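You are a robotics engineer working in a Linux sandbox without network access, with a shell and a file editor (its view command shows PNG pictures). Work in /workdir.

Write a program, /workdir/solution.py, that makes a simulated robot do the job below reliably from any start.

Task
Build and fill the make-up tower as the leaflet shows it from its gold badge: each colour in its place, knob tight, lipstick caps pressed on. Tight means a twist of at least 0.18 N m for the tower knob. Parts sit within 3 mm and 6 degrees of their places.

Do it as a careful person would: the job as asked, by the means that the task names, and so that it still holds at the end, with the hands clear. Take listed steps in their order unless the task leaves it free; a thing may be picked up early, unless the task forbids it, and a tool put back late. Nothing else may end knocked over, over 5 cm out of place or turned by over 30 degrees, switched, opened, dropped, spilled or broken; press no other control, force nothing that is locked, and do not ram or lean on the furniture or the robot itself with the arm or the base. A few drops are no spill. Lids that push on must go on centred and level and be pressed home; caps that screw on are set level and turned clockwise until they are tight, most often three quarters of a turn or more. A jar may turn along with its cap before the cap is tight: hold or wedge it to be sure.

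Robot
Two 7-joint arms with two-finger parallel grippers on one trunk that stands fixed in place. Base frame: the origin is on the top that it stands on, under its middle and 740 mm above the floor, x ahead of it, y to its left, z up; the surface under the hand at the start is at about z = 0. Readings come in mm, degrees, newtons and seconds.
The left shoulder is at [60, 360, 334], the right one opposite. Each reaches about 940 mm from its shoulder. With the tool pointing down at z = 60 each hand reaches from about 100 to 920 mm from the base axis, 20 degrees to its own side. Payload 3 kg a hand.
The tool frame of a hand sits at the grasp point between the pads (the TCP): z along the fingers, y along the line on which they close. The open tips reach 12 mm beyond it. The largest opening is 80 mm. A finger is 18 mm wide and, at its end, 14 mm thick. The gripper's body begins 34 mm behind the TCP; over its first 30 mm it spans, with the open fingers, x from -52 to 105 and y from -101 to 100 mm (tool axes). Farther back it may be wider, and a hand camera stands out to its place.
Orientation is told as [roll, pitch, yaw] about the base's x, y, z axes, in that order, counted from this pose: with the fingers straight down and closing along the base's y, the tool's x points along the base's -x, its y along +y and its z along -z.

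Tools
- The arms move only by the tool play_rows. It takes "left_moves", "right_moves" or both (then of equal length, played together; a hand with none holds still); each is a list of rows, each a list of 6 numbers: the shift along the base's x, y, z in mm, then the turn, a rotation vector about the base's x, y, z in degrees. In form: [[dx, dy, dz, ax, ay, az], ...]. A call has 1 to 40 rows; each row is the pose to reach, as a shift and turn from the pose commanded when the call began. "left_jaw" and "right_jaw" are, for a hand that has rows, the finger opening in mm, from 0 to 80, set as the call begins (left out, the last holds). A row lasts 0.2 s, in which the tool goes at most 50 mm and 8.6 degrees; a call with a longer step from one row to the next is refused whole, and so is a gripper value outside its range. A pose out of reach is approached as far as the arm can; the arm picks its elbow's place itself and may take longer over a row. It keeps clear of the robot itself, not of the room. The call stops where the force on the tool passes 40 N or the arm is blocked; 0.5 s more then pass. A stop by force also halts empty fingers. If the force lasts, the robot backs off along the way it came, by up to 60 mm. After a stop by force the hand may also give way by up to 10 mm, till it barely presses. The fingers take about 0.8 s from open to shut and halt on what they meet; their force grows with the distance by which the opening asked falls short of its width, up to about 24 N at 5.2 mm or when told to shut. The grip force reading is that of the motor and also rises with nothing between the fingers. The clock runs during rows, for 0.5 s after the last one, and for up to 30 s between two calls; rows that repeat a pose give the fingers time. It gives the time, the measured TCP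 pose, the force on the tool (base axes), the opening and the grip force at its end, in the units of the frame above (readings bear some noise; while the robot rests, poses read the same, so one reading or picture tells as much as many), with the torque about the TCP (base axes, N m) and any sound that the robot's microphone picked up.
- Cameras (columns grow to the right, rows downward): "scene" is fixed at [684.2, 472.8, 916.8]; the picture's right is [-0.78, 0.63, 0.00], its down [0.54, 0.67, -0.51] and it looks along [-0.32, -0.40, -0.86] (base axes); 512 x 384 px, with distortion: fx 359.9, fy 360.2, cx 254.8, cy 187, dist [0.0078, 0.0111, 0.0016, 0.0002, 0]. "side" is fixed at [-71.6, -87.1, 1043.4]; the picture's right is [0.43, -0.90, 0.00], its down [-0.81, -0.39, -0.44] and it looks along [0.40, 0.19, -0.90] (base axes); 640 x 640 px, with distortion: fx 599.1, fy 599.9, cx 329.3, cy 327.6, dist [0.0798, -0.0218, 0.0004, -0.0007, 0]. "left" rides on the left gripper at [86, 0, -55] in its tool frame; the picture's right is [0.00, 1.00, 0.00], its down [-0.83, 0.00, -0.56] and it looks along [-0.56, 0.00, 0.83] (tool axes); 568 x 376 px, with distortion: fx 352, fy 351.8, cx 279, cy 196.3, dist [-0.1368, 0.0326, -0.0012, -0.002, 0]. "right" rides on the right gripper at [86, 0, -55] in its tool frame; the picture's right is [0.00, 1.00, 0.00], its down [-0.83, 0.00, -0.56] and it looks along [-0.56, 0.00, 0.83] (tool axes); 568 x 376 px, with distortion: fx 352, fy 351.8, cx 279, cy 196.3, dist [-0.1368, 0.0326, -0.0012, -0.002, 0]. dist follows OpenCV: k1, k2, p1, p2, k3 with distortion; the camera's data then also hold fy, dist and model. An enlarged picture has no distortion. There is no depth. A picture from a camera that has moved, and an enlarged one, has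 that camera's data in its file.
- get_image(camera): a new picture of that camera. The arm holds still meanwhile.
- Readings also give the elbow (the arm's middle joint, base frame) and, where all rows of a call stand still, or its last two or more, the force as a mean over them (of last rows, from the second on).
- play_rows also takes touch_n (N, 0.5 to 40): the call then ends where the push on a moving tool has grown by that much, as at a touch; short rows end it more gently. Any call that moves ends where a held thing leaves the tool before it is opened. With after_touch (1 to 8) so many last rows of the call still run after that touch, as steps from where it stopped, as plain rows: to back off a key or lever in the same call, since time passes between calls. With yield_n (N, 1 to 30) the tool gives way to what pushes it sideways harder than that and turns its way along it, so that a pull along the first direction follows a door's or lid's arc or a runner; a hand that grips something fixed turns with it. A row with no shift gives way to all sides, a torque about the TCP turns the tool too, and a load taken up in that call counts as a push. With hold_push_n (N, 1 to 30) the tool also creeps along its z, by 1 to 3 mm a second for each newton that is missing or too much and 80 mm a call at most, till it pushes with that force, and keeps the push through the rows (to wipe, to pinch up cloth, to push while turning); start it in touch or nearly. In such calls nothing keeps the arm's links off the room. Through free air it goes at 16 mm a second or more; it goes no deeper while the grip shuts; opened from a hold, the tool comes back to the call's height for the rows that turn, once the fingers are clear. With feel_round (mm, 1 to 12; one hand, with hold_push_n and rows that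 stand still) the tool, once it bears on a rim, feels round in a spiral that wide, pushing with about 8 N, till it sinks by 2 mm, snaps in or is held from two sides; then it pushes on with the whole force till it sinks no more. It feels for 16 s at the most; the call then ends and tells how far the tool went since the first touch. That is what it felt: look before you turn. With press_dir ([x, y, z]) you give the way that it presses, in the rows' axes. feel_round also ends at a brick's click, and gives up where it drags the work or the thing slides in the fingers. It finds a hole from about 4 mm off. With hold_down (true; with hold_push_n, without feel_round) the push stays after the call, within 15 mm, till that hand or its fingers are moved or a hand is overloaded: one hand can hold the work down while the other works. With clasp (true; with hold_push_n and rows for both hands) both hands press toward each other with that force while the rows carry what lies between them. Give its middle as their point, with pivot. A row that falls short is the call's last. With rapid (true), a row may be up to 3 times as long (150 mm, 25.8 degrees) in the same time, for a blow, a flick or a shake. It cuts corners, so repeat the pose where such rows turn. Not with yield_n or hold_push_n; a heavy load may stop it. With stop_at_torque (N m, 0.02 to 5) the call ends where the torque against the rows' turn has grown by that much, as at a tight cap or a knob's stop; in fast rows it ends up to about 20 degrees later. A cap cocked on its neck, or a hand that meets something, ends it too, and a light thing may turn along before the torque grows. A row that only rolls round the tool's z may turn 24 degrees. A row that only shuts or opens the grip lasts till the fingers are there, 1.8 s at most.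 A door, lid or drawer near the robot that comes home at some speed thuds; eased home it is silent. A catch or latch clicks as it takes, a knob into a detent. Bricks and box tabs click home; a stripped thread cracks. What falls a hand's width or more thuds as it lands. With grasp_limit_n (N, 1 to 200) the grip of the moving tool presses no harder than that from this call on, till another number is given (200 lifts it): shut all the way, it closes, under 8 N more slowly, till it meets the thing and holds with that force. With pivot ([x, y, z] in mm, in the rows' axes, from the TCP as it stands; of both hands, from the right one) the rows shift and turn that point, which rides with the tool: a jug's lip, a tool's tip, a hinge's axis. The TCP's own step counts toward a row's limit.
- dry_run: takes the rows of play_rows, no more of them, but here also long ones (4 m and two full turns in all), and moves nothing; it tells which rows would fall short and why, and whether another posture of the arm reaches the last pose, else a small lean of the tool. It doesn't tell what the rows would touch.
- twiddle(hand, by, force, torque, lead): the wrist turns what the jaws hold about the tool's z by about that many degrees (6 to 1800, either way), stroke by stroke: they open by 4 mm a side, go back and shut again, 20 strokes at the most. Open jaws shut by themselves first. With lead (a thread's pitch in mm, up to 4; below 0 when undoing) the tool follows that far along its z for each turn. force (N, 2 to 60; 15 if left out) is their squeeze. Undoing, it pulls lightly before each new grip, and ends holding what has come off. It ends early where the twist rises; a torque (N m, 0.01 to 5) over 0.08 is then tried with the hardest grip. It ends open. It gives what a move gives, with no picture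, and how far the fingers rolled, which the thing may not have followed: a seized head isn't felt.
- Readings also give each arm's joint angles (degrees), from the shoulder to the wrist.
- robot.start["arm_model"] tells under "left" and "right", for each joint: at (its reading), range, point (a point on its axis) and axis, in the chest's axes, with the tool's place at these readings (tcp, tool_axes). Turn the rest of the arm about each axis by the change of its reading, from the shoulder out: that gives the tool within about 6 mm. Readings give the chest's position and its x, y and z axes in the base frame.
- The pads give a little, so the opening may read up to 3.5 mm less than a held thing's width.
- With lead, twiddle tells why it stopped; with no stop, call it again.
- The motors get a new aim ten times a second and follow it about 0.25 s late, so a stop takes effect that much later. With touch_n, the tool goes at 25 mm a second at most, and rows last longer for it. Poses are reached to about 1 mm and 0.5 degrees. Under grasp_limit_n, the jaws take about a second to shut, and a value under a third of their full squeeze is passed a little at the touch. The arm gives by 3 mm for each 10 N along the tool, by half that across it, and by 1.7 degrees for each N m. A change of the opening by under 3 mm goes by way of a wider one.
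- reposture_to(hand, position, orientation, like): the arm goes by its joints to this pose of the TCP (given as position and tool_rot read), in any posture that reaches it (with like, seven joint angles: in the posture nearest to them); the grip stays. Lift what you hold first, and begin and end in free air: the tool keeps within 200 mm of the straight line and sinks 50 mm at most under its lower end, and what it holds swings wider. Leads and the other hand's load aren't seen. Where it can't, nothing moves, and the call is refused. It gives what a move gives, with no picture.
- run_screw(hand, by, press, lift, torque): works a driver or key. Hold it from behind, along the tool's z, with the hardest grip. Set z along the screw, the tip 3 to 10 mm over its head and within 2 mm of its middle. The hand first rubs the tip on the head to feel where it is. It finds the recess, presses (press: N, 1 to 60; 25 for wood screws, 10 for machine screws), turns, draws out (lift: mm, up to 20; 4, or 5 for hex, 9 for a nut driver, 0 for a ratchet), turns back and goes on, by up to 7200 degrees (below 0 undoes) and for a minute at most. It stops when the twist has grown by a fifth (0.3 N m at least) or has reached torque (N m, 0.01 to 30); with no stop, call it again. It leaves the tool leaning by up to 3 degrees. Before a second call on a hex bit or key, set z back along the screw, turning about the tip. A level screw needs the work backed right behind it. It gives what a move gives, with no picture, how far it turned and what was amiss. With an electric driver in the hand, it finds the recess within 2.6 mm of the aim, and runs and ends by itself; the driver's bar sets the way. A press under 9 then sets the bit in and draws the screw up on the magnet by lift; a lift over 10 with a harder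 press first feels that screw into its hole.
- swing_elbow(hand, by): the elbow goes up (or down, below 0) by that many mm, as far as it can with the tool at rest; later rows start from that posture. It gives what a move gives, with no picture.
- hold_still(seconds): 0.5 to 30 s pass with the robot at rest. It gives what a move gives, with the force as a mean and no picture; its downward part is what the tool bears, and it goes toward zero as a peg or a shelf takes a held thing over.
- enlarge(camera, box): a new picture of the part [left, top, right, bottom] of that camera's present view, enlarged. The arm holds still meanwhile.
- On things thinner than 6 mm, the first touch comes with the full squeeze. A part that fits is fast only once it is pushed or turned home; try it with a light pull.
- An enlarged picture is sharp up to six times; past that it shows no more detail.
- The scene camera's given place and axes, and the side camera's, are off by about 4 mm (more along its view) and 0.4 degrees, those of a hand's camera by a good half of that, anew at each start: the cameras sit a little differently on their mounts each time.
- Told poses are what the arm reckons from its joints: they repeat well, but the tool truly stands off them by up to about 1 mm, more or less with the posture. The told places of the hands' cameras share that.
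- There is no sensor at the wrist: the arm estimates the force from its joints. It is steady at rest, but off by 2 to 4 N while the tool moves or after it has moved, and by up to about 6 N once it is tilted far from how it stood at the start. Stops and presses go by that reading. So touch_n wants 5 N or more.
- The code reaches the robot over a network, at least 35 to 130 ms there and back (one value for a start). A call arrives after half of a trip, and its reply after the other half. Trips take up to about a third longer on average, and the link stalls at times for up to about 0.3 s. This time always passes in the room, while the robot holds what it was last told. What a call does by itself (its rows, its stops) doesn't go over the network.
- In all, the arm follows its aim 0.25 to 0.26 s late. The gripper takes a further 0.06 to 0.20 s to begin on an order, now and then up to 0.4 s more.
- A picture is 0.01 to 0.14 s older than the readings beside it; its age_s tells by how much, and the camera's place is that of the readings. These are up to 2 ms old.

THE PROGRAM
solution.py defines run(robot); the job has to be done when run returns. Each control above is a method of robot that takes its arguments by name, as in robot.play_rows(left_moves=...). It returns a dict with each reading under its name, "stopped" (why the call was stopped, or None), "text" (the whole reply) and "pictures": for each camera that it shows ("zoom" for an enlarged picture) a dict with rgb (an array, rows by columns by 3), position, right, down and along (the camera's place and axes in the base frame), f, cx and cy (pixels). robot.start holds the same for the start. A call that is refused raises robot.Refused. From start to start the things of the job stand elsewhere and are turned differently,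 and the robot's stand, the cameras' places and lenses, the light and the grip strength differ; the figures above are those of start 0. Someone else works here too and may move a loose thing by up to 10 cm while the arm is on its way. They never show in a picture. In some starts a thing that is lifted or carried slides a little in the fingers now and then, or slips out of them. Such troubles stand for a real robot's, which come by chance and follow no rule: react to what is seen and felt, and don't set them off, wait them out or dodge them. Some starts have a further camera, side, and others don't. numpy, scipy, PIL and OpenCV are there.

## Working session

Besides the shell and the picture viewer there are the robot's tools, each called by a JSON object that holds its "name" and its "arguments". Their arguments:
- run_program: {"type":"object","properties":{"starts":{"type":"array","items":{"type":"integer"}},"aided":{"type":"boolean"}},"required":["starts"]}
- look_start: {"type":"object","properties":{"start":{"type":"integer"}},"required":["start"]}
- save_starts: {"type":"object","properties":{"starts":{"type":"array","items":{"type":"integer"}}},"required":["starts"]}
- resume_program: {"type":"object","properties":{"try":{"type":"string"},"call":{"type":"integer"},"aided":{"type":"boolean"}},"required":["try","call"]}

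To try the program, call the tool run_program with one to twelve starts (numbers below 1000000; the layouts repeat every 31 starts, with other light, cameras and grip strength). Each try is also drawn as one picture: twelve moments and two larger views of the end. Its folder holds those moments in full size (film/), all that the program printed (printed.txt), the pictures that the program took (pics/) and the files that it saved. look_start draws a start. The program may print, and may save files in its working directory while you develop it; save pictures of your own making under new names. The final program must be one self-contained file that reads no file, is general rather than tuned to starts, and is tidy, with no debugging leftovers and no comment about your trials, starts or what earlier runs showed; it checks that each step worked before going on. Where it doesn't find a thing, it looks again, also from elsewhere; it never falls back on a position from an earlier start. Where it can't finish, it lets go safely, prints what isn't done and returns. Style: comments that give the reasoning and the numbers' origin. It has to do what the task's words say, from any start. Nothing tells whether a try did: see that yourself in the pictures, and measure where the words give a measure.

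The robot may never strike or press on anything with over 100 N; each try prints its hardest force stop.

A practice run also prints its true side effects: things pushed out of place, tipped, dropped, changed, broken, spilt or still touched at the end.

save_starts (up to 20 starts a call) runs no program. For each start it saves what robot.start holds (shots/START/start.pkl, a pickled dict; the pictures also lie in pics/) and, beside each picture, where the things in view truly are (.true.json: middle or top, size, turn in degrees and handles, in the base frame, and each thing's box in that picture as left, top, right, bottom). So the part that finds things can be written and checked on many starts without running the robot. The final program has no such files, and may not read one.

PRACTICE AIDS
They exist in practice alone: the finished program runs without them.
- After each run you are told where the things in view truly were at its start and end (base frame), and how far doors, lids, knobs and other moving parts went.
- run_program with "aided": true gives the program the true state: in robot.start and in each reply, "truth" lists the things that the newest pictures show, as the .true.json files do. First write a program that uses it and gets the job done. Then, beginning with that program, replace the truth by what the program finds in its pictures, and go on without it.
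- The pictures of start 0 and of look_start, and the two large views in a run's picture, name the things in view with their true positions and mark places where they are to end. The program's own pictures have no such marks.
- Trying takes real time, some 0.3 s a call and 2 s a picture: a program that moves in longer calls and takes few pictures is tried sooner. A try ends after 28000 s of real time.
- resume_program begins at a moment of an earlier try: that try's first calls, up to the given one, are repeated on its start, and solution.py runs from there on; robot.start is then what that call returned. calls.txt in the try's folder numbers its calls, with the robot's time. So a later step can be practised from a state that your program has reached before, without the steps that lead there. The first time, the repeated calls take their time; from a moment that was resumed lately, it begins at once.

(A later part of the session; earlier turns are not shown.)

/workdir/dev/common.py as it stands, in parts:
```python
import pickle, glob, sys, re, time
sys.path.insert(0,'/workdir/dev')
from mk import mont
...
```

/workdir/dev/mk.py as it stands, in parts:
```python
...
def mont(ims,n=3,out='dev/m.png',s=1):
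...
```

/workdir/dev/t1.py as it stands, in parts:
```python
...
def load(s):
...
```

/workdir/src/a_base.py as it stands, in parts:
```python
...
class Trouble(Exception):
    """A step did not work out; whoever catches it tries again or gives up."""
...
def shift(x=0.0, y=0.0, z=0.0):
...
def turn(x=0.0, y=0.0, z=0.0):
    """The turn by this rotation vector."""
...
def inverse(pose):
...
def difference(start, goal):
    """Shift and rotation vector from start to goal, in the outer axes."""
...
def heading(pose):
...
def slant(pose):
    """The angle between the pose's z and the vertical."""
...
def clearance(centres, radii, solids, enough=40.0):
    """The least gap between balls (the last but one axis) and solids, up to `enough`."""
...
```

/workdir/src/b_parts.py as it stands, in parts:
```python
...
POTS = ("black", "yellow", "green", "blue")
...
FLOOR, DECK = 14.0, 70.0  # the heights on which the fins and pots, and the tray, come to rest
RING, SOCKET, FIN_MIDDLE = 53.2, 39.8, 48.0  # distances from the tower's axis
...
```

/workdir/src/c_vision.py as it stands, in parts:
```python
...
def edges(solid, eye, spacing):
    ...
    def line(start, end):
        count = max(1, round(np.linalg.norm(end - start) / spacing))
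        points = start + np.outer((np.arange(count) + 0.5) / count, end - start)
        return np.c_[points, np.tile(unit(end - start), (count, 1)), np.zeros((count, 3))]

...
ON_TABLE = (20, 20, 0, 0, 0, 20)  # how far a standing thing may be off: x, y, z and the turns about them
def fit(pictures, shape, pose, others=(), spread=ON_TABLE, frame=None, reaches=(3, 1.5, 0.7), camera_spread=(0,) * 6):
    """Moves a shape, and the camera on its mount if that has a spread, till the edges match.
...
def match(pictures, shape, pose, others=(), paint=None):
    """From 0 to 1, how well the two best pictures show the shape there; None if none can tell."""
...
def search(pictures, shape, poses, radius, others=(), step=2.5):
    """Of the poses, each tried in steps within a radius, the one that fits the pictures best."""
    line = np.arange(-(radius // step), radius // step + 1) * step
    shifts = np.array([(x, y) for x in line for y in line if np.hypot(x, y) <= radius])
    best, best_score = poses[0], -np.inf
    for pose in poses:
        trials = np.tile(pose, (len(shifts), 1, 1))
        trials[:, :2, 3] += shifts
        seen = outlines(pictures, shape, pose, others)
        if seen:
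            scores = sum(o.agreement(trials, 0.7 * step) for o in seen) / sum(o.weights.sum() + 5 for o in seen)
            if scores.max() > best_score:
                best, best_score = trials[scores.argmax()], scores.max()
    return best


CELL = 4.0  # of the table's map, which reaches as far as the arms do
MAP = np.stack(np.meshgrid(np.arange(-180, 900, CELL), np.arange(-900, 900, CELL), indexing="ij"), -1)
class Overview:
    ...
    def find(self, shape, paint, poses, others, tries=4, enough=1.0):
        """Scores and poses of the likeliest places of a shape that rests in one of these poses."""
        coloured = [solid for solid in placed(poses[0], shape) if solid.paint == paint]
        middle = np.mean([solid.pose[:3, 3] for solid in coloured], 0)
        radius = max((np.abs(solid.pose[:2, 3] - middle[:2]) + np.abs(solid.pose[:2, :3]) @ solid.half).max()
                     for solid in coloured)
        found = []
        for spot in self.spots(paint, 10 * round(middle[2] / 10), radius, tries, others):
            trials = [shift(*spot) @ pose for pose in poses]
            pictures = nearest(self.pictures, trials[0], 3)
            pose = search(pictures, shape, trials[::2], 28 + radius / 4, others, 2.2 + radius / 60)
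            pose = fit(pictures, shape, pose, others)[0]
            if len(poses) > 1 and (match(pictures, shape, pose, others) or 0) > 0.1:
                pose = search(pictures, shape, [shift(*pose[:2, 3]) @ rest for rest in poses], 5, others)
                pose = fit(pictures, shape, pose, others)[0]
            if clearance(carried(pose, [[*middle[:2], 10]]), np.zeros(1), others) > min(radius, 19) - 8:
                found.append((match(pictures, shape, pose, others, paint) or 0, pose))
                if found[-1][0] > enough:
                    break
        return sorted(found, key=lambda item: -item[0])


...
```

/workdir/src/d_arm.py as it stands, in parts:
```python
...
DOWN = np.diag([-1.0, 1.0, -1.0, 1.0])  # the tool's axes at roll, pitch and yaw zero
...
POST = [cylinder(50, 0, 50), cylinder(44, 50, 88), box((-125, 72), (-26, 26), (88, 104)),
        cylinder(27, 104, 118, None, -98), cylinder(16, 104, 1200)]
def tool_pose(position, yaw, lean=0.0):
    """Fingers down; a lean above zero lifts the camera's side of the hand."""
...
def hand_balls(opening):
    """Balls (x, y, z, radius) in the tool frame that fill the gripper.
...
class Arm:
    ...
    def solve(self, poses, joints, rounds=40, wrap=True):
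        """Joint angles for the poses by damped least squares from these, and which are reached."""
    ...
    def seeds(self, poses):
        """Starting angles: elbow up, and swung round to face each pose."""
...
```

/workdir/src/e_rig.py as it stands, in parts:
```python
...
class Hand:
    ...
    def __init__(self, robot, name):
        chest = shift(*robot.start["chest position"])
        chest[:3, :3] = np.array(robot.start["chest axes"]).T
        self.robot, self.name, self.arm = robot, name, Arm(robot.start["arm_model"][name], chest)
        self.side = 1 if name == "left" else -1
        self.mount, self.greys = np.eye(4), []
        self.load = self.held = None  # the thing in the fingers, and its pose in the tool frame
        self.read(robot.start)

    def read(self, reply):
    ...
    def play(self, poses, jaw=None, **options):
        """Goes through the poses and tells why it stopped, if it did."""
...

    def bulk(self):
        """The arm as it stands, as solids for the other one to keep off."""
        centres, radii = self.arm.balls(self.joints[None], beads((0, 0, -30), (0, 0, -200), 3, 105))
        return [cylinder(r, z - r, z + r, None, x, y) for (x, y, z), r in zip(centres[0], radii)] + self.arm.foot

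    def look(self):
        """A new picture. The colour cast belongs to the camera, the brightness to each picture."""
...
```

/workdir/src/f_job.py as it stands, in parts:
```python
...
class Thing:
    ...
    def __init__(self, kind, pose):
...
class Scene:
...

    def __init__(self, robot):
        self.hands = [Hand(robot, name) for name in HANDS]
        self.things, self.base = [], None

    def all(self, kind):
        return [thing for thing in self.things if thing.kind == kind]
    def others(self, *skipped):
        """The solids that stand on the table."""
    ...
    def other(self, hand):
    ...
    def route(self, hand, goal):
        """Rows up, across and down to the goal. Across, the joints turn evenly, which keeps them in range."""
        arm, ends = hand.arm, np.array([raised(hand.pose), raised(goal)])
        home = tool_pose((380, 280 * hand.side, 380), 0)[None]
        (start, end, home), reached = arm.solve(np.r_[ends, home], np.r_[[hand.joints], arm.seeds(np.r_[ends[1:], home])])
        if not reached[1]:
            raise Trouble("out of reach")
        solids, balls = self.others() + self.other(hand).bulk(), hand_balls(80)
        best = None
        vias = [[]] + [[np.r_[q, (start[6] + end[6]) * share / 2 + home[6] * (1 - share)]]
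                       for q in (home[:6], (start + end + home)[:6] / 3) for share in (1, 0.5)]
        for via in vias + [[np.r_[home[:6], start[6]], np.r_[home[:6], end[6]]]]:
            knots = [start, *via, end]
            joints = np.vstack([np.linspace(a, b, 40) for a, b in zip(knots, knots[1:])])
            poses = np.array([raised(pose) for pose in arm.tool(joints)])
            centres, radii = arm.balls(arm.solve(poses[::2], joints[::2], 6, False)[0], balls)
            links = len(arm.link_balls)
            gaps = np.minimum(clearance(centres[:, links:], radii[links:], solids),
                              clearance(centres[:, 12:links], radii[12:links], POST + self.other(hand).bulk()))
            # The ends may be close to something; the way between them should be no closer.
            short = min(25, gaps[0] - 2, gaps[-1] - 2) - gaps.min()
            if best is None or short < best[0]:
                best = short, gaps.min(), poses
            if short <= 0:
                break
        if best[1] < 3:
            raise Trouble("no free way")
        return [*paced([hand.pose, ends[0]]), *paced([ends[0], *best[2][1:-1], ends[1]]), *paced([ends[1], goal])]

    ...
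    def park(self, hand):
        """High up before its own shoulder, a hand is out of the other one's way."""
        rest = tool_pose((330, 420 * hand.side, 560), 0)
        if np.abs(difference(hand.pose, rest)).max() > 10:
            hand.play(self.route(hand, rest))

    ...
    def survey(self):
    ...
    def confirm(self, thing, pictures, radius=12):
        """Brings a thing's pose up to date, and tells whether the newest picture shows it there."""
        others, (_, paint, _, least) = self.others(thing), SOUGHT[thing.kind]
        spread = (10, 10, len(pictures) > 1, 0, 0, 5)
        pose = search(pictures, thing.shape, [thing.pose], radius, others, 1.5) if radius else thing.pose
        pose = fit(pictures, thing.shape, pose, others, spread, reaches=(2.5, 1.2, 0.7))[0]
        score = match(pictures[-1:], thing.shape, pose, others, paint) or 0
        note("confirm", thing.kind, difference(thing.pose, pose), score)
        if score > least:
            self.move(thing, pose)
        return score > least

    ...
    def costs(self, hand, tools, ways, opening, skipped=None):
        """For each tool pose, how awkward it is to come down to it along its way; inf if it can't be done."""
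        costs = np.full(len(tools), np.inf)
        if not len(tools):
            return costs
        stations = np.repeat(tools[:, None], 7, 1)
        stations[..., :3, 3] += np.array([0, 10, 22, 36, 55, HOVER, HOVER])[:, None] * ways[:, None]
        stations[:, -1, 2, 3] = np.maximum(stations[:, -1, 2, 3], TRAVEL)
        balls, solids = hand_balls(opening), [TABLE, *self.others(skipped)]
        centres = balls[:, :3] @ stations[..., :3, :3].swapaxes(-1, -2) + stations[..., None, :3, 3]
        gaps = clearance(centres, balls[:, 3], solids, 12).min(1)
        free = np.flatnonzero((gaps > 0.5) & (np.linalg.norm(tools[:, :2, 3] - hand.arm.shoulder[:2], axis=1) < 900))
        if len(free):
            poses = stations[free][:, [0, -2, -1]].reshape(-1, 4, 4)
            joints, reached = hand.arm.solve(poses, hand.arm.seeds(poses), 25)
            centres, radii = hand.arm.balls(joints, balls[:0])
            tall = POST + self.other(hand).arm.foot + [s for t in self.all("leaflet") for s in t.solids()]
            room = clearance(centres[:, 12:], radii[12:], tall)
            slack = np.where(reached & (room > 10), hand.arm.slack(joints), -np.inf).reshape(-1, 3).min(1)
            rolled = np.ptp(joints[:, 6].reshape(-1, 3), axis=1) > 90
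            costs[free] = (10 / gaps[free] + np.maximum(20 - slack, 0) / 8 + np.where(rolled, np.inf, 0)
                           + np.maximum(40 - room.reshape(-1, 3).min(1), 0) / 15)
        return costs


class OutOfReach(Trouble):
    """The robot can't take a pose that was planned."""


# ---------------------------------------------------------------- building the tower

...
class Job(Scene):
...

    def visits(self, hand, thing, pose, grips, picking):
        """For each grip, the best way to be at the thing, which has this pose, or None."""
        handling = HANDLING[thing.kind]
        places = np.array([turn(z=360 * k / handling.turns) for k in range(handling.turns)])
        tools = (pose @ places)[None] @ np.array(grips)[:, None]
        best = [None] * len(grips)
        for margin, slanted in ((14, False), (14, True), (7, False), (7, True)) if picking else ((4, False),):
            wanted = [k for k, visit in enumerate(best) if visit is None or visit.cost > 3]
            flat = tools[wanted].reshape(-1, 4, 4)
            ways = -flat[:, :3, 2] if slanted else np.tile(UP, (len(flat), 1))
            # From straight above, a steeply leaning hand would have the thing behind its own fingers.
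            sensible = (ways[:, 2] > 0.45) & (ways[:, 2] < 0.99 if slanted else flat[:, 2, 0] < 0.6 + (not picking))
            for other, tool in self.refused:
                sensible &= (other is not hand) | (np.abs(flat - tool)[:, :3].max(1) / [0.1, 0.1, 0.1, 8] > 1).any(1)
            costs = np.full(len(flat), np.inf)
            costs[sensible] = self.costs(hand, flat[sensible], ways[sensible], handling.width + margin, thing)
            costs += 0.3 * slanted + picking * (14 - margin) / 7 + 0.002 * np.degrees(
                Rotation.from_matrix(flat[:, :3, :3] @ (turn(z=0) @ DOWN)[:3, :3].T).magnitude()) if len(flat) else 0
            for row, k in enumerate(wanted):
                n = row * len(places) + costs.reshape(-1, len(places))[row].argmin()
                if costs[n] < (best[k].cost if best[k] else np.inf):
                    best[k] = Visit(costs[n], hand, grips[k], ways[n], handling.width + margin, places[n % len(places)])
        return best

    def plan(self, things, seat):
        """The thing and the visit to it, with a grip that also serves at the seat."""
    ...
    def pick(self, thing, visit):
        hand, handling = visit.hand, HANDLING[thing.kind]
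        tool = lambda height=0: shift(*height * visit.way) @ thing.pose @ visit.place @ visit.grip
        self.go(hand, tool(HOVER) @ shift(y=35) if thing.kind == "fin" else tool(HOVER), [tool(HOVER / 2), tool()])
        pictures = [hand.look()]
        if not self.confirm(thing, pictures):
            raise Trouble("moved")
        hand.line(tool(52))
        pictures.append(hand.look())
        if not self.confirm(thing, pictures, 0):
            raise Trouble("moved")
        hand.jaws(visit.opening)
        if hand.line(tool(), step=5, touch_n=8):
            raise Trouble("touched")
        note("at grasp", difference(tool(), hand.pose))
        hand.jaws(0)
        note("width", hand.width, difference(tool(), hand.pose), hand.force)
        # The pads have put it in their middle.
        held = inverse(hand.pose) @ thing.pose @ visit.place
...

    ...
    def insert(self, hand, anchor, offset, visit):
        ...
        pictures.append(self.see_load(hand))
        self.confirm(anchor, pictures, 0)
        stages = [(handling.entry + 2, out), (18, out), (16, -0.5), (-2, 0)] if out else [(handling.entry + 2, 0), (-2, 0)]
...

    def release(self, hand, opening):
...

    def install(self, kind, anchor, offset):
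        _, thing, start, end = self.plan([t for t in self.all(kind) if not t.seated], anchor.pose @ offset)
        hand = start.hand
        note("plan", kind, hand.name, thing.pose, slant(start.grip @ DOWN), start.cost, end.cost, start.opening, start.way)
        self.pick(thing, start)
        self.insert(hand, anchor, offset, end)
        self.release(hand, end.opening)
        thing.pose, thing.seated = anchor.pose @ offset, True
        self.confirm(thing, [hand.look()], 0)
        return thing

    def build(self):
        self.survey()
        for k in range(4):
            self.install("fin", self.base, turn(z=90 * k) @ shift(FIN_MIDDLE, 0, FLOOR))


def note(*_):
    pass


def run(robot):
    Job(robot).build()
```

```bash
cd /workdir; cat runs/012_start1/notes.txt | cut -c1-260; cat > dev/calls.py <<'E'
import pickle,sys,numpy as np
def calls(d):
    out=[]
    with open(d+'/calls.pkl','rb') as f:
        while True:
            try: out.append(pickle.load(f))
            except EOFError: return out
if __name__=='__main__':
    a,b=int(sys.argv[2]),int(sys.argv[3])
    for n,name,k,r in calls(sys.argv[1]):
        if a<=n<=b:
            h='left' if 'left_moves' in k or k.get('hand')=='left' else 'right'
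            kk={x:((len(v),np.round(v[-1],1).tolist()) if x.endswith('moves') else v) for x,v in k.items()}
            print(n,name,kk,'->',r.get('stopped'),*([r[h+x] for x in('_position','_tool_rot','_force','_ft_torque','_width')] if h+'_position' in r else [r['text'][:300] if name=='dry_run' else '']),{x:v for x,v in r.items() if not x.startswith(('left','right','chest','text','pictures','truth','stopped','time','taken'))} or '')
E
python3 dev/calls.py runs/012_start1 45 70; tail -3 runs/012_start1/calls.txt
```

```text
32 calibrated right 5 <350.2 -0.4 0.0|-0.2> [0.60 -0.14 0.78 -0.16 0.00 -0.05] [0.58 0.72 0.68 0.79 0.68]
45 calibrated left 5 <350.9 -0.6 0.0|-0.2> [1.05 0.29 2.62 -0.07 -0.01 -0.03] [0.69 0.53 0.64 0.76 0.64]
45 badge 0 [0 0.00 0.00]
45 badge 1 [0 0.00]
45 badge 2 [0 0.91 0.73]
45 badge 3 [0 0.00]
45 tray [[0.59 <478.3 204.9 0.0|89.0>] [0.02 <-8.7 239.0 0.0|34.1>]]
45 fin rack [[0.58 <208.6 160.5 0.0|79.5>] [0.01 <475.0 -173.1 0.0|8.8>]]
45 wooden rack [[0.86 <259.8 -240.5 0.0|89.8>] [0.40 <-11.4 742.8 0.0|90.1>]]
45 yellow [[0.92 <308.1 311.8 0.0|0.2>] [0.12 <188.7 -368.0 0.0|0.0>]]
45 green [[0.77 <374.6 444.7 0.0|0.7>] [0.01 <135.8 -162.2 0.0|0.1>]]
45 blue [[0.84 <224.2 -56.5 0.0|2.5>] [0 <-177.0 -112.3 0.0|0.0>]]
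45 red [[0.46 <453.2 -190.5 0.0|0.3>] [0.46 <453.2 -190.5 0.0|0.3>]]
45 orange [[0.43 <474.4 -281.2 0.0|0.3>] [0.10 <510.6 657.6 0.0|-0.0>]]
45 pink [[0.29 <403.7 -331.1 0.0|0.1>] [0.29 <404.4 -331.3 0.0|-0.1>]]
45 purple [[0.29 <215.3 -130.6 0.0|0.2>] [0.28 <215.4 -130.6 0.0|0.2>]]
45 knob [[0.50 <490.0 -115.0 0.0|-0.2>] [0.24 <195.2 -358.8 0.0|0.2>]]
45 cap [[0.72 <197.6 -360.6 0.0|0.0>] [0.62 <534.1 38.9 0.0|0.2>] [0.61 <144.1 -155.0 0.0|-0.1>] [0.46 <373.3 -113.3 0.0|-0.1>] [0.17 <183.1 729.5 0.0|0.0>]]
45 black [[0.82 <477.3 348.1 0.0|1.4>] [0.48 <671.0 -164.9 0.0|-0.0>]]
45 plan fin right <258.8 151.2 4.0|79.5> 0.00 3.3 1.08 10 [0.00 0.00 1.00]
49 confirm fin [-0.62 -3.8 0.00 0.00 0.00 -0.09] 0.60
51 confirm fin [0.13 0.99 0.20 0.00 0.00 0.02] 0.63
53 at grasp [-0.38 -0.30 0.40 -0.02 -0.10 -0.14]
54 width 2.40 [-0.48 -0.30 0.30 -0.02 -0.10 -0.04] [1.90 -0.60 1.30]
58 in hand [0.24 0.04 -0.33 0.01 1.81 0.02] 0.36
58 confirm base [-0.53 0.16 0.00 0.00 0.00 -0.03] 0.63
60 in hand [0.39 0.01 -0.33 0.13 1.98 0.03] 0.59
60 confirm base [0.08 -0.03 0.14 0.00 0.00 -0.04] 0.66
61 stage 56 None [-2.67 0.49 55.4 0.10 0.20 -0.13] [0.70 1.30 3.6] 2.40
62 stage 18 None [-3.3 0.49 18.3 -0.00 -0.20 0.37] [-1.10 -0.10 1.50] 2.40
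63 stage 16 None [-0.87 -0.31 15.4 -0.10 -0.10 -0.13] [-3.3 0.40 2.40] 2.40
64 stage -2 stopped in row 9 (right hand): the force on the tool changed by as much as was asked; the commanded pose now lies on the row's line, as far along as the tool got [1.03 0.59 0.06 -0.10 -0.10 -0.03] [0.20 -0.10 1.40] 2.40
68 confirm fin [-5.5 0.44 0.00 0.00 0.00 0.48] 0.39
68 plan fin right <158.5 169.8 4.0|79.5> 0.00 3.3 1.26 10 [0.00 0.00 1.00]
69 Traceback (most recent call last):
  File "solution.py", line 1227, in run
    try: main(job)
         ~~~~^^^^^
  File "solution.py", line 1216, in main
    def main(job): job.build()
                   ~~~~~~~~~^^
  File "solution.py", line 1168, in build
    self.install("fin", self.base, turn(z=90 * k) @ shift(FIN_MIDDLE, 0, FLOOR))
    ~~~~~~~~~~~~^^^^^^^^^^^^^^^^^^^^^^^^^^^^^^^^^^^^^^^^^^^^^^^^^^^^^^^^^^^^^^^^
  File "solution.py", line 1219, in _install
    r=_inst(self,kind,*a,**k); snapshot(self,kind); return r
  File "solution.py", line 1158, in install
    self.pick(thing, start)
    ~~~~~~~~~^^^^^^^^^^^^^^
  File "solution.py", line 1101, in pick
    self.go(hand, tool(HOVER) @ shift(y=35) if thing.kind == "fin" else tool(HOVER), [tool(HOVER / 2), tool()])
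    ~~~~~~~^^^^^^^^^^^^^^^^^^^^^^^^^^^^^^^^^^^^^^^^^^^^^^^^^^^^^^^^^^^^^^^^^^^^^^^^^^^^^^^^^^^^^^^^^^^^^^^^^^^^
  File "solution.py", line 888, in go
    raise OutOfReach("out of reach")
<run_path>.OutOfReach: out of reach

69 END real 168 in calls 148 sim 127.6 cpu 21
45 get_image {'camera': 'left'} -> None  
46 play_rows {'left_moves': (23, [-75.7, 388.2, 364.9, 0.0, 0.4, 150.2])} -> None [329.4, 419.6, 559.6] [-0.1, -0.2, 0.2] [-0.4, 0.0, 0.9] [0.09, -0.08, -0.03] 79.9 
47 dry_run {'right_moves': (8, [-70.9, 570.6, -512.2, 0.0, -0.4, 79.2])} -> None every row is in reach {'every row is in reach': ''}
48 play_rows {'right_moves': (21, [-105.3, 577.0, -432.2, 0.0, -0.4, 79.2]), 'right_jaw': 80.0} -> None [225.4, 157.4, 127.5] [-0.4, -0.2, 79.5] [1.3, 1.9, 1.7] [-0.21, -0.02, -0.13] 79.9 
49 get_image {'camera': 'right'} -> None  
50 play_rows {'right_moves': (1, [32.8, -10.0, -28.0, -0.1, 0.4, -0.1])} -> None [258.1, 147.5, 99.7] [0.4, 0.4, 79.3] [-0.9, 2.3, 2.1] [-0.2, -0.45, 0.09] 79.9 
51 get_image {'camera': 'right'} -> None  
52 play_rows {'right_moves': (1, [0.0, 0.0, 0.0, 0.0, 0.0, 0.0]), 'right_jaw': 10.0} -> None [258.3, 147.1, 99.4] [0.3, 0.3, 79.3] [-1.8, 1.4, 2.6] [-0.04, -0.55, 0.06] 9.8 
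53 play_rows {'right_moves': (11, [-0.0, 1.3, -51.7, 0.2, -0.4, 0.1]), 'touch_n': 8} -> None [257.9, 148.1, 48.1] [-0.1, 0.0, 79.3] [1.7, -0.2, 1.3] [0.02, 0.01, 0.16] 9.8 
54 play_rows {'right_moves': (1, [0.0, 0.0, 0.0, 0.0, 0.0, 0.0]), 'right_jaw': 0.0} -> None [257.8, 148.1, 48.0] [-0.1, 0.0, 79.4] [1.9, -0.6, 1.3] [0.05, 0.05, 0.16] 2.4 
55 play_rows {'right_moves': (5, [0.0, 0.0, 80.0, 0.0, 0.0, 0.0])} -> None [258.3, 148.4, 127.5] [-0.1, 0.0, 79.3] [-0.6, 0.3, 2.5] [0.06, -0.4, -0.2] 2.4 
56 dry_run {'right_moves': (6, [44.2, -148.9, -69.7, -0.0, 0.0, -79.5])} -> None every row is in reach {'every row is in reach': ''}
57 play_rows {'right_moves': (15, [44.2, -148.9, 34.3, -0.0, 0.0, -79.5])} -> None [301.9, -0.4, 162.0] [-0.1, -0.3, 0.1] [0.5, 0.9, -0.1] [0.01, -0.27, 0.18] 2.4 
58 get_image {'camera': 'right'} -> None  
59 play_rows {'right_moves': (1, [-2.4, 0.1, -38.2, 0.0, 0.3, -0.3])} -> None [300.4, -1.0, 124.3] [0.0, 0.2, -0.4] [-1.5, -0.5, 1.6] [0.13, -0.31, 0.15] 2.4 
60 get_image {'camera': 'right'} -> None  
61 play_rows {'right_moves': (6, [-0.8, 0.7, -10.4, -0.1, -0.2, 0.1]), 'touch_n': 7} -> None [299.4, 0.2, 113.3] [0.0, 0.2, -0.4] [0.7, 1.3, 3.6] [0.02, -0.11, 0.03] 2.4 
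62 play_rows {'right_moves': (19, [0.2, -0.5, -37.4, -0.1, -0.2, 0.1]), 'touch_n': 7} -> None [298.8, 0.2, 76.2] [-0.1, -0.2, 0.1] [-1.1, -0.1, 1.5] [0.09, -0.18, 0.05] 2.4 
63 play_rows {'right_moves': (3, [3.8, -0.5, -2.3, 0.0, 0.2, -0.4]), 'touch_n': 7} -> None [301.2, -0.6, 73.3] [-0.2, -0.1, -0.4] [-3.3, 0.4, 2.4] [0.1, -0.06, -0.02] 2.4 
64 play_rows {'right_moves': (9, [0.9, 0.3, -17.4, 0.1, 0.1, 0.1]), 'touch_n': 7} -> stopped in row 9 (right hand): the force on the tool changed by as much as was asked; the commanded pose now lies on the row's line, as far along as the tool got [303.1, 0.3, 58.0] [-0.2, -0.1, -0.3] [0.2, -0.1, 1.4] [0.12, -0.17, 0.19] 2.4 
65 play_rows {'right_moves': (1, [0.0, 0.0, 0.0, 0.0, 0.0, 0.0]), 'right_jaw': 7.0} -> None [303.1, 0.3, 58.0] [-0.2, -0.1, -0.3] [0.8, 0.4, 0.8] [0.15, -0.2, 0.15] 7.0 
66 play_rows {'right_moves': (6, [0.0, 0.0, 80.0, 0.0, 0.0, 0.0])} -> None [303.3, -0.3, 138.3] [-0.1, -0.1, -0.3] [0.5, -0.2, 1.6] [0.03, -0.12, -0.11] 7.0 
67 play_rows {'right_moves': (1, [0.0, 0.0, 0.0, 0.0, 0.0, 0.0]), 'right_jaw': 80.0} -> None [303.3, -0.1, 138.3] [-0.2, -0.1, -0.3] [0.3, -0.9, 1.4] [0.21, -0.13, -0.1] 79.9 
68 get_image {'camera': 'right'} -> None  
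69 dry_run {'right_moves': (6, [-144.8, 169.9, -90.8, 0.1, 0.2, 79.8])} -> None right hand would fall short: row 5 (row 5: the arm would meet the other arm; short by 7.0 mm and 2.0 degrees; another posture of the arm reaches the last pose) 
67 127.6 s play_rows
68 127.7 s get_image
69 128.3 s dry_run
```

```bash
cd /workdir; export OMP_NUM_THREADS=1; cat > dev/see.py <<'E'
# python3 dev/see.py run '[49,51]' cols scale [crop x0,y0,x1,y1]
import sys; sys.path.insert(0,'/workdir/dev')
from calls import calls
from mk import *
import glob
d=glob.glob(f'/workdir/runs/{sys.argv[1]}*')[0]; want=list(eval(sys.argv[2])); s=float(sys.argv[4]) if len(sys.argv)>4 else 1
C={n:r for n,name,k,r in calls(d)}; ims=[]
for n in want:
    for p in C[n]['pictures'].values():
        im=(255*(p['rgb']/255.)**.8).astype(np.uint8)
        if len(sys.argv)>5: x0,y0,x1,y1=eval(sys.argv[5]); im=im[y0:y1,x0:x1]
        im=cv2.resize(im,None,fx=s,fy=s,interpolation=cv2.INTER_CUBIC if s>1 else cv2.INTER_AREA); cv2.putText(im,str(n),(3,15),0,.5,(255,255,0),1); ims.append(im)
mont(ims,int(sys.argv[3]) if len(sys.argv)>3 else 3)
E
python3 dev/see.py 012 '[49,51,58,60,68]' 3 1.3 '(100,0,500,376)'
```

```text
(no output)
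```

View /workdir/dev/m.png

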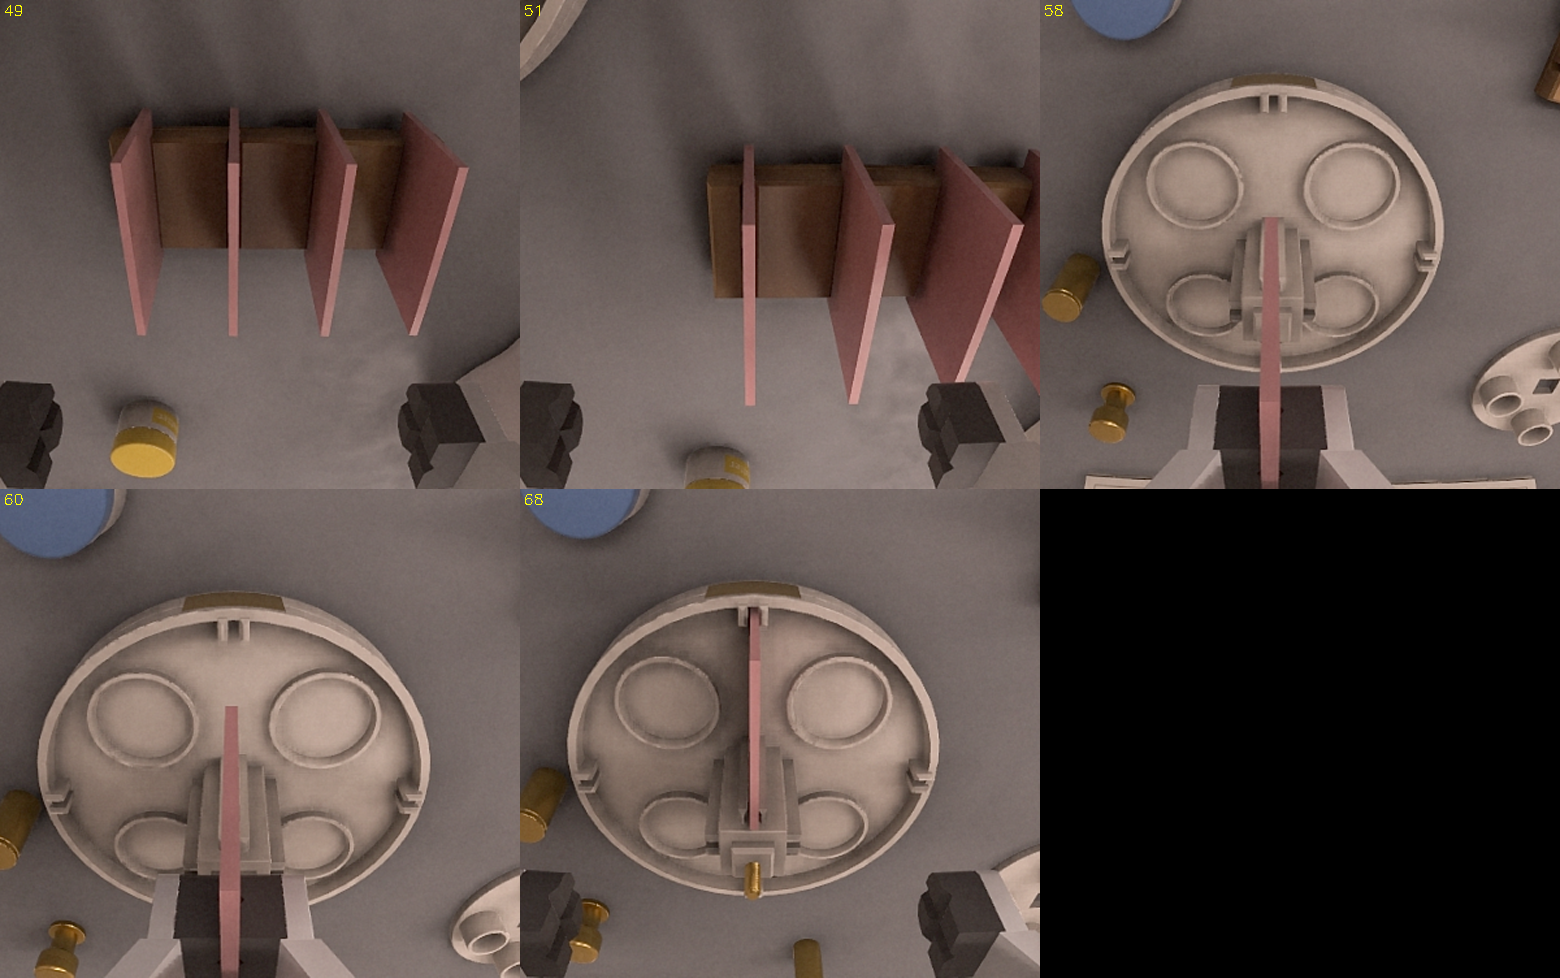

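```bash
cd /workdir; export OMP_NUM_THREADS=1; python3 - <<'E'
def sub(f,a,b,n=1):
    s=open(f).read(); assert s.count(a)>=1,(f,a); open(f,'w').write(s.replace(a,b))
V='src/c_vision.py'; J='src/f_job.py'; R='src/e_rig.py'
sub(V,'count = max(1, round(np.linalg.norm(end - start) / spacing))','count = max(3, round(np.linalg.norm(end - start) / spacing))')
sub(V,'''        trials[:, :2, 3] += shifts
''','''        trials[:, :2, 3] += shifts @ turn(z=heading(pose))[:2, :2].T
''')
sub(V,'''CELL = 4.0''','''def settle(pictures, shape, poses, radius, others, step=1.5, spread=ON_TABLE):
    """A search and a fit. Long edges outweigh short ones till they are matched, so it is done twice."""
    for _ in range(1 if all(solid.round for solid in shape) else 2):
        pose = search(pictures, shape, poses, radius, others, step)
        poses = [fit(pictures, shape, pose, others, spread, reaches=(1.4 * step, 1.2, 0.7))[0]]
    return poses[0]


CELL = 4.0''')
sub(V,'''            pose = search(pictures, shape, trials[::2], 28 + radius / 4, others, 2.2 + radius / 60)
            pose = fit(pictures, shape, pose, others)[0]
            if len(poses) > 1 and (match(pictures, shape, pose, others) or 0) > 0.1:
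                pose = search(pictures, shape, [shift(*pose[:2, 3]) @ rest for rest in poses], 5, others)
                pose = fit(pictures, shape, pose, others)[0]
''','''            pose = settle(pictures, shape, trials[::2], 28 + radius / 4, others, 2.2 + radius / 60)
            if len(poses) > 1 and (match(pictures, shape, pose, others) or 0) > 0.1:
                pose = settle(pictures, shape, [shift(*pose[:2, 3]) @ rest for rest in poses], 5, others, 2.2)
''')
sub(J,'''        pose = search(pictures, thing.shape, [thing.pose], radius, others, 1.5) if radius else thing.pose
        pose = fit(pictures, thing.shape, pose, others, spread, reaches=(2.5, 1.2, 0.7))[0]
''','''        pose = settle(pictures, thing.shape, [thing.pose], radius, others, 1.5, spread)
''')
sub(J,'self.confirm(thing, pictures, 0)','self.confirm(thing, pictures, 2)')
sub(J,'self.confirm(anchor, pictures, 0)','self.confirm(anchor, pictures, 2)')
sub(R,'''        self.read(robot.start)
''','''        # High up before its own shoulder, a hand is out of the other one's way.
        self.rest = tool_pose((360, 440 * self.side, 560), 0)
        self.resting = self.bulk(self.arm.solve(self.rest[None], self.arm.seeds(self.rest[None]))[0][0])
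        self.read(robot.start)
''')
sub(R,'''    def bulk(self):
        """The arm as it stands, as solids for the other one to keep off."""
        centres, radii = self.arm.balls(self.joints[None],''','''    def bulk(self, joints):
        """The arm as solids, for the other one to keep off."""
        centres, radii = self.arm.balls(joints[None],''')
sub(J,'''        solids, balls = self.others() + self.other(hand).bulk(), hand_balls(80)
''','''        tall = POST + self.other(hand).bulk(self.other(hand).joints)
        solids, balls = self.others() + tall, hand_balls(80)
''')
sub(J,"POST + self.other(hand).bulk()))","tall))")
sub(J,'''        """High up before its own shoulder, a hand is out of the other one's way."""
        rest = tool_pose((330, 420 * hand.side, 560), 0)
        if np.abs(difference(hand.pose, rest)).max() > 10:
            hand.play(self.route(hand, rest))''','''        if np.abs(difference(hand.pose, hand.rest)).max() > 10:
            hand.play(self.route(hand, hand.rest))''')
sub(J,'''            centres, radii = hand.arm.balls(joints, balls[:0])
            tall = POST + self.other(hand).arm.foot + [s for t in self.all("leaflet") for s in t.solids()]
            room = clearance(centres[:, 12:], radii[12:], tall)
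''','''            centres, radii = hand.arm.balls(joints, balls[balls[:, 3] > 20])
            room = np.minimum(clearance(centres[:, 11:], radii[11:], self.other(hand).resting, 70) - 20,
                              clearance(centres[:, 11:], radii[11:], POST[-1:] + self.all("leaflet")[0].solids(), 50))
''')
sub(J,'''            raise OutOfReach("out of reach")''','''            self.refused.append((hand, then[-1]))
            raise Trouble("out of reach")''')
sub(J,'''class OutOfReach(Trouble):
    """The robot can't take a pose that was planned."""


''','')
sub(J,'''        self.things, self.base = [], None
''','''        self.things, self.base = [], None
        self.refused = []  # hands and poses that the robot found out of reach
''')
s=open(J).read()
a=s.index('    def __init__(self, robot):\n        super()'); b=s.index('    def visits(')
s=s[:a]+s[b:]
s=s.replace("((14, False), (14, True), (7, False), (7, True))","((14, False), (14, True), (8, False), (8, True))").replace("(14 - margin) / 7","(14 - margin) / 6")
a=s.index('    def install(')
s=s[:a]+'''    def install(self, kind, anchor, offset):
        for _ in range(8):
            try:
                hand = next((hand for hand in self.hands if hand.load), None)
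                if not hand:
                    _, thing, start, end = self.plan([t for t in self.all(kind) if not t.seated], anchor.pose @ offset)
                    hand = start.hand
                    note("plan", kind, hand.name, thing.pose, slant(start.grip @ DOWN), start.cost, end.cost, start.opening, start.way)
                    self.pick(thing, start)
                thing = hand.load
                end = self.visits(hand, thing, anchor.pose @ offset, [inverse(hand.held)], False)[0]
                self.insert(hand, anchor, offset, end)
                self.finish(hand, anchor)
                self.release(hand, end.opening)
                thing.pose, thing.seated = anchor.pose @ offset @ end.place, True
                picture = hand.look()
                if anchor is self.base:
                    self.confirm(anchor, [picture], 4)
                self.confirm(thing, [picture], 2)
                return thing
            except Trouble as trouble:
                note("trouble", trouble)
                if "reach" not in str(trouble):
                    raise

    def finish(self, hand, anchor):
        pass

    def build(self):
        self.survey()
        for k in range(4):
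            self.install("fin", self.base, turn(z=90 * k) @ shift(FIN_MIDDLE, 0, FLOOR))
        for colour, angle in zip(POTS, (45, 225, 135, 315)):
            self.install(colour, self.base, turn(z=angle) @ shift(RING, 0, FLOOR))
        tray = self.install("tray", self.base, shift(z=DECK))


def note(*_):
    pass


def run(robot):
    Job(robot).build()
'''
open(J,'w').write(s)
E
python3 dev/build.py; python3 -c "import solution"
```

```text
(no output)
```

{"name": "run_program", "arguments": {"starts": [1,2,4], "aided": true}}

```text
start 1: the program ran to its end; ended at 76 s after 45 calls; force stops 0; side effects: none; picture: runs/013_start1/film.png
truly, at the start (base frame, mm): make-up tower base middle [350.0, 0.0, 45.0], turned -90.0 degrees; divider fin middle [158.0, 170.0, 32.0], turned -100.0 degrees; blue night cream pot middle [224.0, -56.0, 17.0], turned -101.0 degrees; red lipstick middle [453.0, -189.0, 32.0], turned -50.0 degrees; divider fin middle [191.0, 164.0, 32.0], turned -100.0 degrees; green clay mask pot middle [374.0, 445.0, 17.0], turned 105.0 degrees; pink lipstick middle [404.0, -330.0, 32.0], turned -176.0 degrees; divider fin middle [225.0, 158.0, 32.0], turned -100.0 degrees; yellow lip butter pot middle [308.0, 312.0, 17.0], turned -83.0 degrees; purple lipstick middle [215.0, -130.0, 32.0], turned 76.0 degrees; divider fin middle [258.0, 152.0, 32.0], turned -100.0 degrees; black eye gel pot middle [477.0, 349.0, 17.0], turned -138.0 degrees; orange lipstick middle [475.0, -279.0, 32.0], turned -17.0 degrees; lipstick tray middle [478.0, 206.0, 11.0], turned -91.0 degrees; gold lipstick cap middle [534.0, 40.0, 19.0], turned -117.0 degrees; gold lipstick cap middle [198.0, -360.0, 19.0], turned 40.0 degrees
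truly, at the end (base frame, mm): make-up tower base middle [350.0, 0.0, 45.0], turned -90.0 degrees; divider fin middle [158.0, 170.0, 32.0], turned -100.0 degrees; blue night cream pot middle [224.0, -56.0, 17.0], turned -101.0 degrees; red lipstick middle [453.0, -189.0, 32.0], turned -50.0 degrees; divider fin middle [191.0, 164.0, 32.0], turned -100.0 degrees; green clay mask pot middle [374.0, 445.0, 17.0], turned 105.0 degrees; pink lipstick middle [404.0, -330.0, 32.0], turned -176.0 degrees; divider fin middle [225.0, 158.0, 32.0], turned -100.0 degrees; yellow lip butter pot middle [308.0, 312.0, 17.0], turned -83.0 degrees; purple lipstick middle [215.0, -130.0, 32.0], turned 76.0 degrees; divider fin middle [258.0, 152.0, 32.0], turned -100.0 degrees; black eye gel pot middle [477.0, 349.0, 17.0], turned -138.0 degrees; orange lipstick middle [475.0, -279.0, 32.0], turned -17.0 degrees; lipstick tray middle [478.0, 206.0, 11.0], turned -91.0 degrees; gold lipstick cap middle [534.0, 40.0, 19.0], turned -117.0 degrees; gold lipstick cap middle [198.0, -360.0, 19.0], turned 40.0 degrees
~~~~~~~~~~~^^
  File "solution.py", line 1242, in _survey
    _surv(self); snapshot(self,'survey')
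                 ~~~~~~~~^^^^^^^^^^^^^^^
  File "solution.py", line 1225, in snapshot
    _pk.dump(d,open(f'state_{_P.n:04d}_{tag}.pkl','wb'))
    ~~~~~~~~^^^^^^^^^^^^^^^^^^^^^^^^^^^^^^^^^^^^^^^^^^^^
_pickle.PicklingError: Can't pickle <class '<run_path>.Solid'>: import of module '<run_path>' failed

start 2: the program ran to its end; ended at 86 s after 44 calls; force stops 0; side effects: none; picture: runs/013_start2/film.png
truly, at the start (base frame, mm): make-up tower base middle [243.0, 39.0, 45.0], turned 90.0 degrees; divider fin middle [154.0, 191.0, 32.0], turned -84.0 degrees; blue night cream pot middle [326.0, 300.0, 17.0], turned -146.0 degrees; red lipstick middle [470.0, -47.0, 32.0], turned 38.0 degrees; divider fin middle [187.0, 194.0, 32.0], turned -84.0 degrees; green clay mask pot middle [238.0, 351.0, 17.0], turned -21.0 degrees; pink lipstick middle [123.0, -227.0, 32.0], turned -88.0 degrees; divider fin middle [221.0, 198.0, 32.0], turned -84.0 degrees; yellow lip butter pot middle [36.0, 206.0, 17.0], turned 108.0 degrees; purple lipstick middle [366.0, -38.0, 32.0], turned -17.0 degrees; divider fin middle [255.0, 202.0, 32.0], turned -84.0 degrees; black eye gel pot middle [328.0, 196.0, 17.0], turned 159.0 degrees; orange lipstick middle [223.0, -94.0, 32.0], turned 65.0 degrees; lipstick tray middle [442.0, 58.0, 11.0], turned -88.0 degrees; gold lipstick cap middle [285.0, -226.0, 19.0], turned 111.0 degrees; gold lipstick cap middle [499.0, -288.0, 19.0], turned -84.0 degrees
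truly, at the end (base frame, mm): make-up tower base middle [243.0, 39.0, 45.0], turned 90.0 degrees; divider fin middle [154.0, 191.0, 32.0], turned -84.0 degrees; blue night cream pot middle [326.0, 300.0, 17.0], turned -146.0 degrees; red lipstick middle [470.0, -47.0, 32.0], turned 38.0 degrees; divider fin middle [187.0, 194.0, 32.0], turned -84.0 degrees; green clay mask pot middle [238.0, 351.0, 17.0], turned -21.0 degrees; pink lipstick middle [123.0, -227.0, 32.0], turned -88.0 degrees; divider fin middle [221.0, 198.0, 32.0], turned -84.0 degrees; yellow lip butter pot middle [36.0, 206.0, 17.0], turned 108.0 degrees; purple lipstick middle [366.0, -38.0, 32.0], turned -17.0 degrees; divider fin middle [255.0, 202.0, 32.0], turned -84.0 degrees; black eye gel pot middle [328.0, 196.0, 17.0], turned 159.0 degrees; orange lipstick middle [223.0, -94.0, 32.0], turned 65.0 degrees; lipstick tray middle [442.0, 58.0, 11.0], turned -88.0 degrees; gold lipstick cap middle [285.0, -226.0, 19.0], turned 111.0 degrees; gold lipstick cap middle [499.0, -288.0, 19.0], turned -84.0 degrees
::-1] for picture in self.calibrate(hand)]
                                                                 ~~~~~~~~~~~~~~^^^^^^
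  File "solution.py", line 948, in calibrate
    self.go(hand, view)
    ~~~~~~~^^^^^^^^^^^^
  File "solution.py", line 897, in go
    rows = self.route(hand, goal)
  File "solution.py", line 891, in route
    raise Trouble("no free way")
<run_path>.Trouble: no free way

start 4: the program ran to its end; ended at 76 s after 45 calls; force stops 0; side effects: none; picture: runs/013_start4/film.png
truly, at the start (base frame, mm): make-up tower base middle [471.0, 35.0, 45.0], turned 175.0 degrees; divider fin middle [246.0, 216.0, 32.0], turned -109.0 degrees; blue night cream pot middle [294.0, -11.0, 17.0], turned -39.0 degrees; red lipstick middle [481.0, -325.0, 32.0], turned 56.0 degrees; divider fin middle [278.0, 205.0, 32.0], turned -109.0 degrees; green clay mask pot middle [233.0, 388.0, 17.0], turned -140.0 degrees; pink lipstick middle [320.0, -134.0, 32.0], turned -167.0 degrees; divider fin middle [311.0, 194.0, 32.0], turned -109.0 degrees; yellow lip butter pot middle [229.0, 111.0, 17.0], turned -126.0 degrees; purple lipstick middle [300.0, -434.0, 32.0], turned 41.0 degrees; divider fin middle [343.0, 183.0, 32.0], turned -109.0 degrees; black eye gel pot middle [382.0, 428.0, 17.0], turned 3.0 degrees; orange lipstick middle [261.0, 49.0, 32.0], turned 74.0 degrees; lipstick tray middle [509.0, 229.0, 11.0], turned -78.0 degrees; gold lipstick cap middle [162.0, -236.0, 19.0], turned 24.0 degrees; gold lipstick cap middle [512.0, -212.0, 19.0], turned -160.0 degrees
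truly, at the end (base frame, mm): make-up tower base middle [471.0, 35.0, 45.0], turned 175.0 degrees; divider fin middle [246.0, 216.0, 32.0], turned -109.0 degrees; blue night cream pot middle [294.0, -11.0, 17.0], turned -39.0 degrees; red lipstick middle [481.0, -325.0, 32.0], turned 56.0 degrees; divider fin middle [278.0, 205.0, 32.0], turned -109.0 degrees; green clay mask pot middle [233.0, 388.0, 17.0], turned -140.0 degrees; pink lipstick middle [320.0, -134.0, 32.0], turned -167.0 degrees; divider fin middle [311.0, 194.0, 32.0], turned -109.0 degrees; yellow lip butter pot middle [229.0, 111.0, 17.0], turned -126.0 degrees; purple lipstick middle [300.0, -434.0, 32.0], turned 41.0 degrees; divider fin middle [343.0, 183.0, 32.0], turned -109.0 degrees; black eye gel pot middle [382.0, 428.0, 17.0], turned 3.0 degrees; orange lipstick middle [261.0, 49.0, 32.0], turned 74.0 degrees; lipstick tray middle [509.0, 229.0, 11.0], turned -78.0 degrees; gold lipstick cap middle [162.0, -236.0, 19.0], turned 24.0 degrees; gold lipstick cap middle [512.0, -212.0, 19.0], turned -160.0 degrees
~~~~~~~~~~~^^
  File "solution.py", line 1242, in _survey
    _surv(self); snapshot(self,'survey')
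                 ~~~~~~~~^^^^^^^^^^^^^^^
  File "solution.py", line 1225, in snapshot
    _pk.dump(d,open(f'state_{_P.n:04d}_{tag}.pkl','wb'))
    ~~~~~~~~^^^^^^^^^^^^^^^^^^^^^^^^^^^^^^^^^^^^^^^^^^^^
_pickle.PicklingError: Can't pickle <class '<run_path>.Solid'>: import of module '<run_path>' failed
```

```bash
cd /workdir; export OMP_NUM_THREADS=1; ls shots/3 shots/3/pics; python3 - <<'E'
import json,glob,pickle
f=glob.glob('/workdir/shots/3/pics/*.true.json')[0]; d=json.load(open(f)); print(type(d), str(d)[:600])
st=pickle.load(open('/workdir/shots/3/start.pkl','rb')); print({k:v for k,v in st['pictures']['left'].items() if k!='rgb'})
n=[]
for s in range(31):
    names={}
    for f in glob.glob(f'/workdir/shots/{s}/pics/*.true.json'):
        d=json.load(open(f))
        for t in (d if isinstance(d,list) else d['things']): names[(t['name'],tuple(t['centre']))]=t
    n.append(len(names))
print(n)
E
cat dev/room.py | head -20
```

```text
shots/3:
pics
start.pkl

shots/3/pics:
000_left.json
000_left.png
000_left.true.json
000_right.json
000_right.png
000_right.true.json
000_scene.json
000_scene.png
000_scene.true.json
000_side.json
000_side.png
000_side.true.json
<class 'dict'> {'time_s': 0.0, 'things': [{'name': 'make-up tower base', 'centre': [250.0, 230.0, 45.0], 'size': [174.0, 174.0, 90.0], 'yaw': 87.0, 'tilt': 0, 'foot_top_z': [0.0, 90.0], 'box': [353, 285, 477, 376]}, {'name': 'divider fin', 'centre': [246.0, 384.0, 32.0], 'size': [68.0, 3.0, 55.0], 'yaw': -81.0, 'tilt': 0, 'foot_top_z': [4.0, 59.0], 'box': [402, 352, 409, 421]}, {'name': 'blue night cream pot', 'centre': [500.0, 495.0, 17.0], 'size': [39.0, 39.0, 33.0], 'yaw': -120.0, 'tilt': 0, 'foot_top_z': [0.0, 33.0], 'box': [158, 405, 195, 447]}, {'name': 'red lipstick', 'centre': [458.0, 131.0, 32.0], '
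{'position': array([270.5, 538. , 347.2]), 'right': array([-2.e-04,  1.e+00,  9.e-04]), 'down': array([ 8.275e-01, -4.000e-04,  5.614e-01]), 'along': array([ 0.5614,  0.0009, -0.8275]), 'f': 352.0, 'cx': 279.0, 'cy': 196.3, 'fy': 351.8, 'dist': array([-0.1368,  0.0326, -0.0012, -0.002 ,  0.    ]), 'model': 'radial', 'age_s': 0.023}
[16, 16, 16, 16, 16, 16, 16, 16, 16, 16, 16, 16, 16, 16, 16, 16, 16, 16, 16, 16, 16, 16, 16, 16, 16, 16, 16, 16, 16, 16, 16]
import pickle,numpy as np,cv2
from mk import mont
def pr(p,P):
    A=np.array([p['right'],p['down'],p['along']]).T; q=(P-p['position'])@A
    x,y=q[...,0]/q[...,2],q[...,1]/q[...,2]; r=x*x+y*y; k=p['dist']; s=1+k[0]*r+k[1]*r*r
    u,v=x*s*p['f']+p['cx'],y*s*p['fy']+p['cy']; bad=(q[...,2]<0)|(r>1.5); u[bad]=-9; return u,v
ims=[]
for s,c in [(0,'scene'),(0,'side'),(1,'scene'),(1,'side'),(3,'scene'),(7,'scene'),(23,'scene'),(26,'scene')]:
    p=pickle.load(open(f'../shots/{s}/start.pkl','rb'))['pictures'][c]
    Y,X=np.meshgrid(np.arange(1000,-1000,-4.),np.arange(1100,-400,-4.))
    u,v=pr(p,np.stack([X,Y,0*X],-1)); im=cv2.remap(p['rgb'],u.astype('f4'),v.astype('f4'),1)
    for y in range(-800,1000,200): cv2.line(im,((1000-y)//4,0),((1000-y)//4,400),(90,160,90),1); cv2.putText(im,str(y),((1000-y)//4,372),0,.35,(255,255,0))
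    for x in range(-200,1100,200): cv2.line(im,(0,(1100-x)//4),(500,(1100-x)//4),(90,160,90),1); cv2.putText(im,str(x),(0,(1100-x)//4),0,.35,(255,255,0))
    cv2.putText(im,f'{s}{c}',(200,15),0,.5,(255,255,0)); ims.append(im)
mont(ims,3,s=1.1)
```

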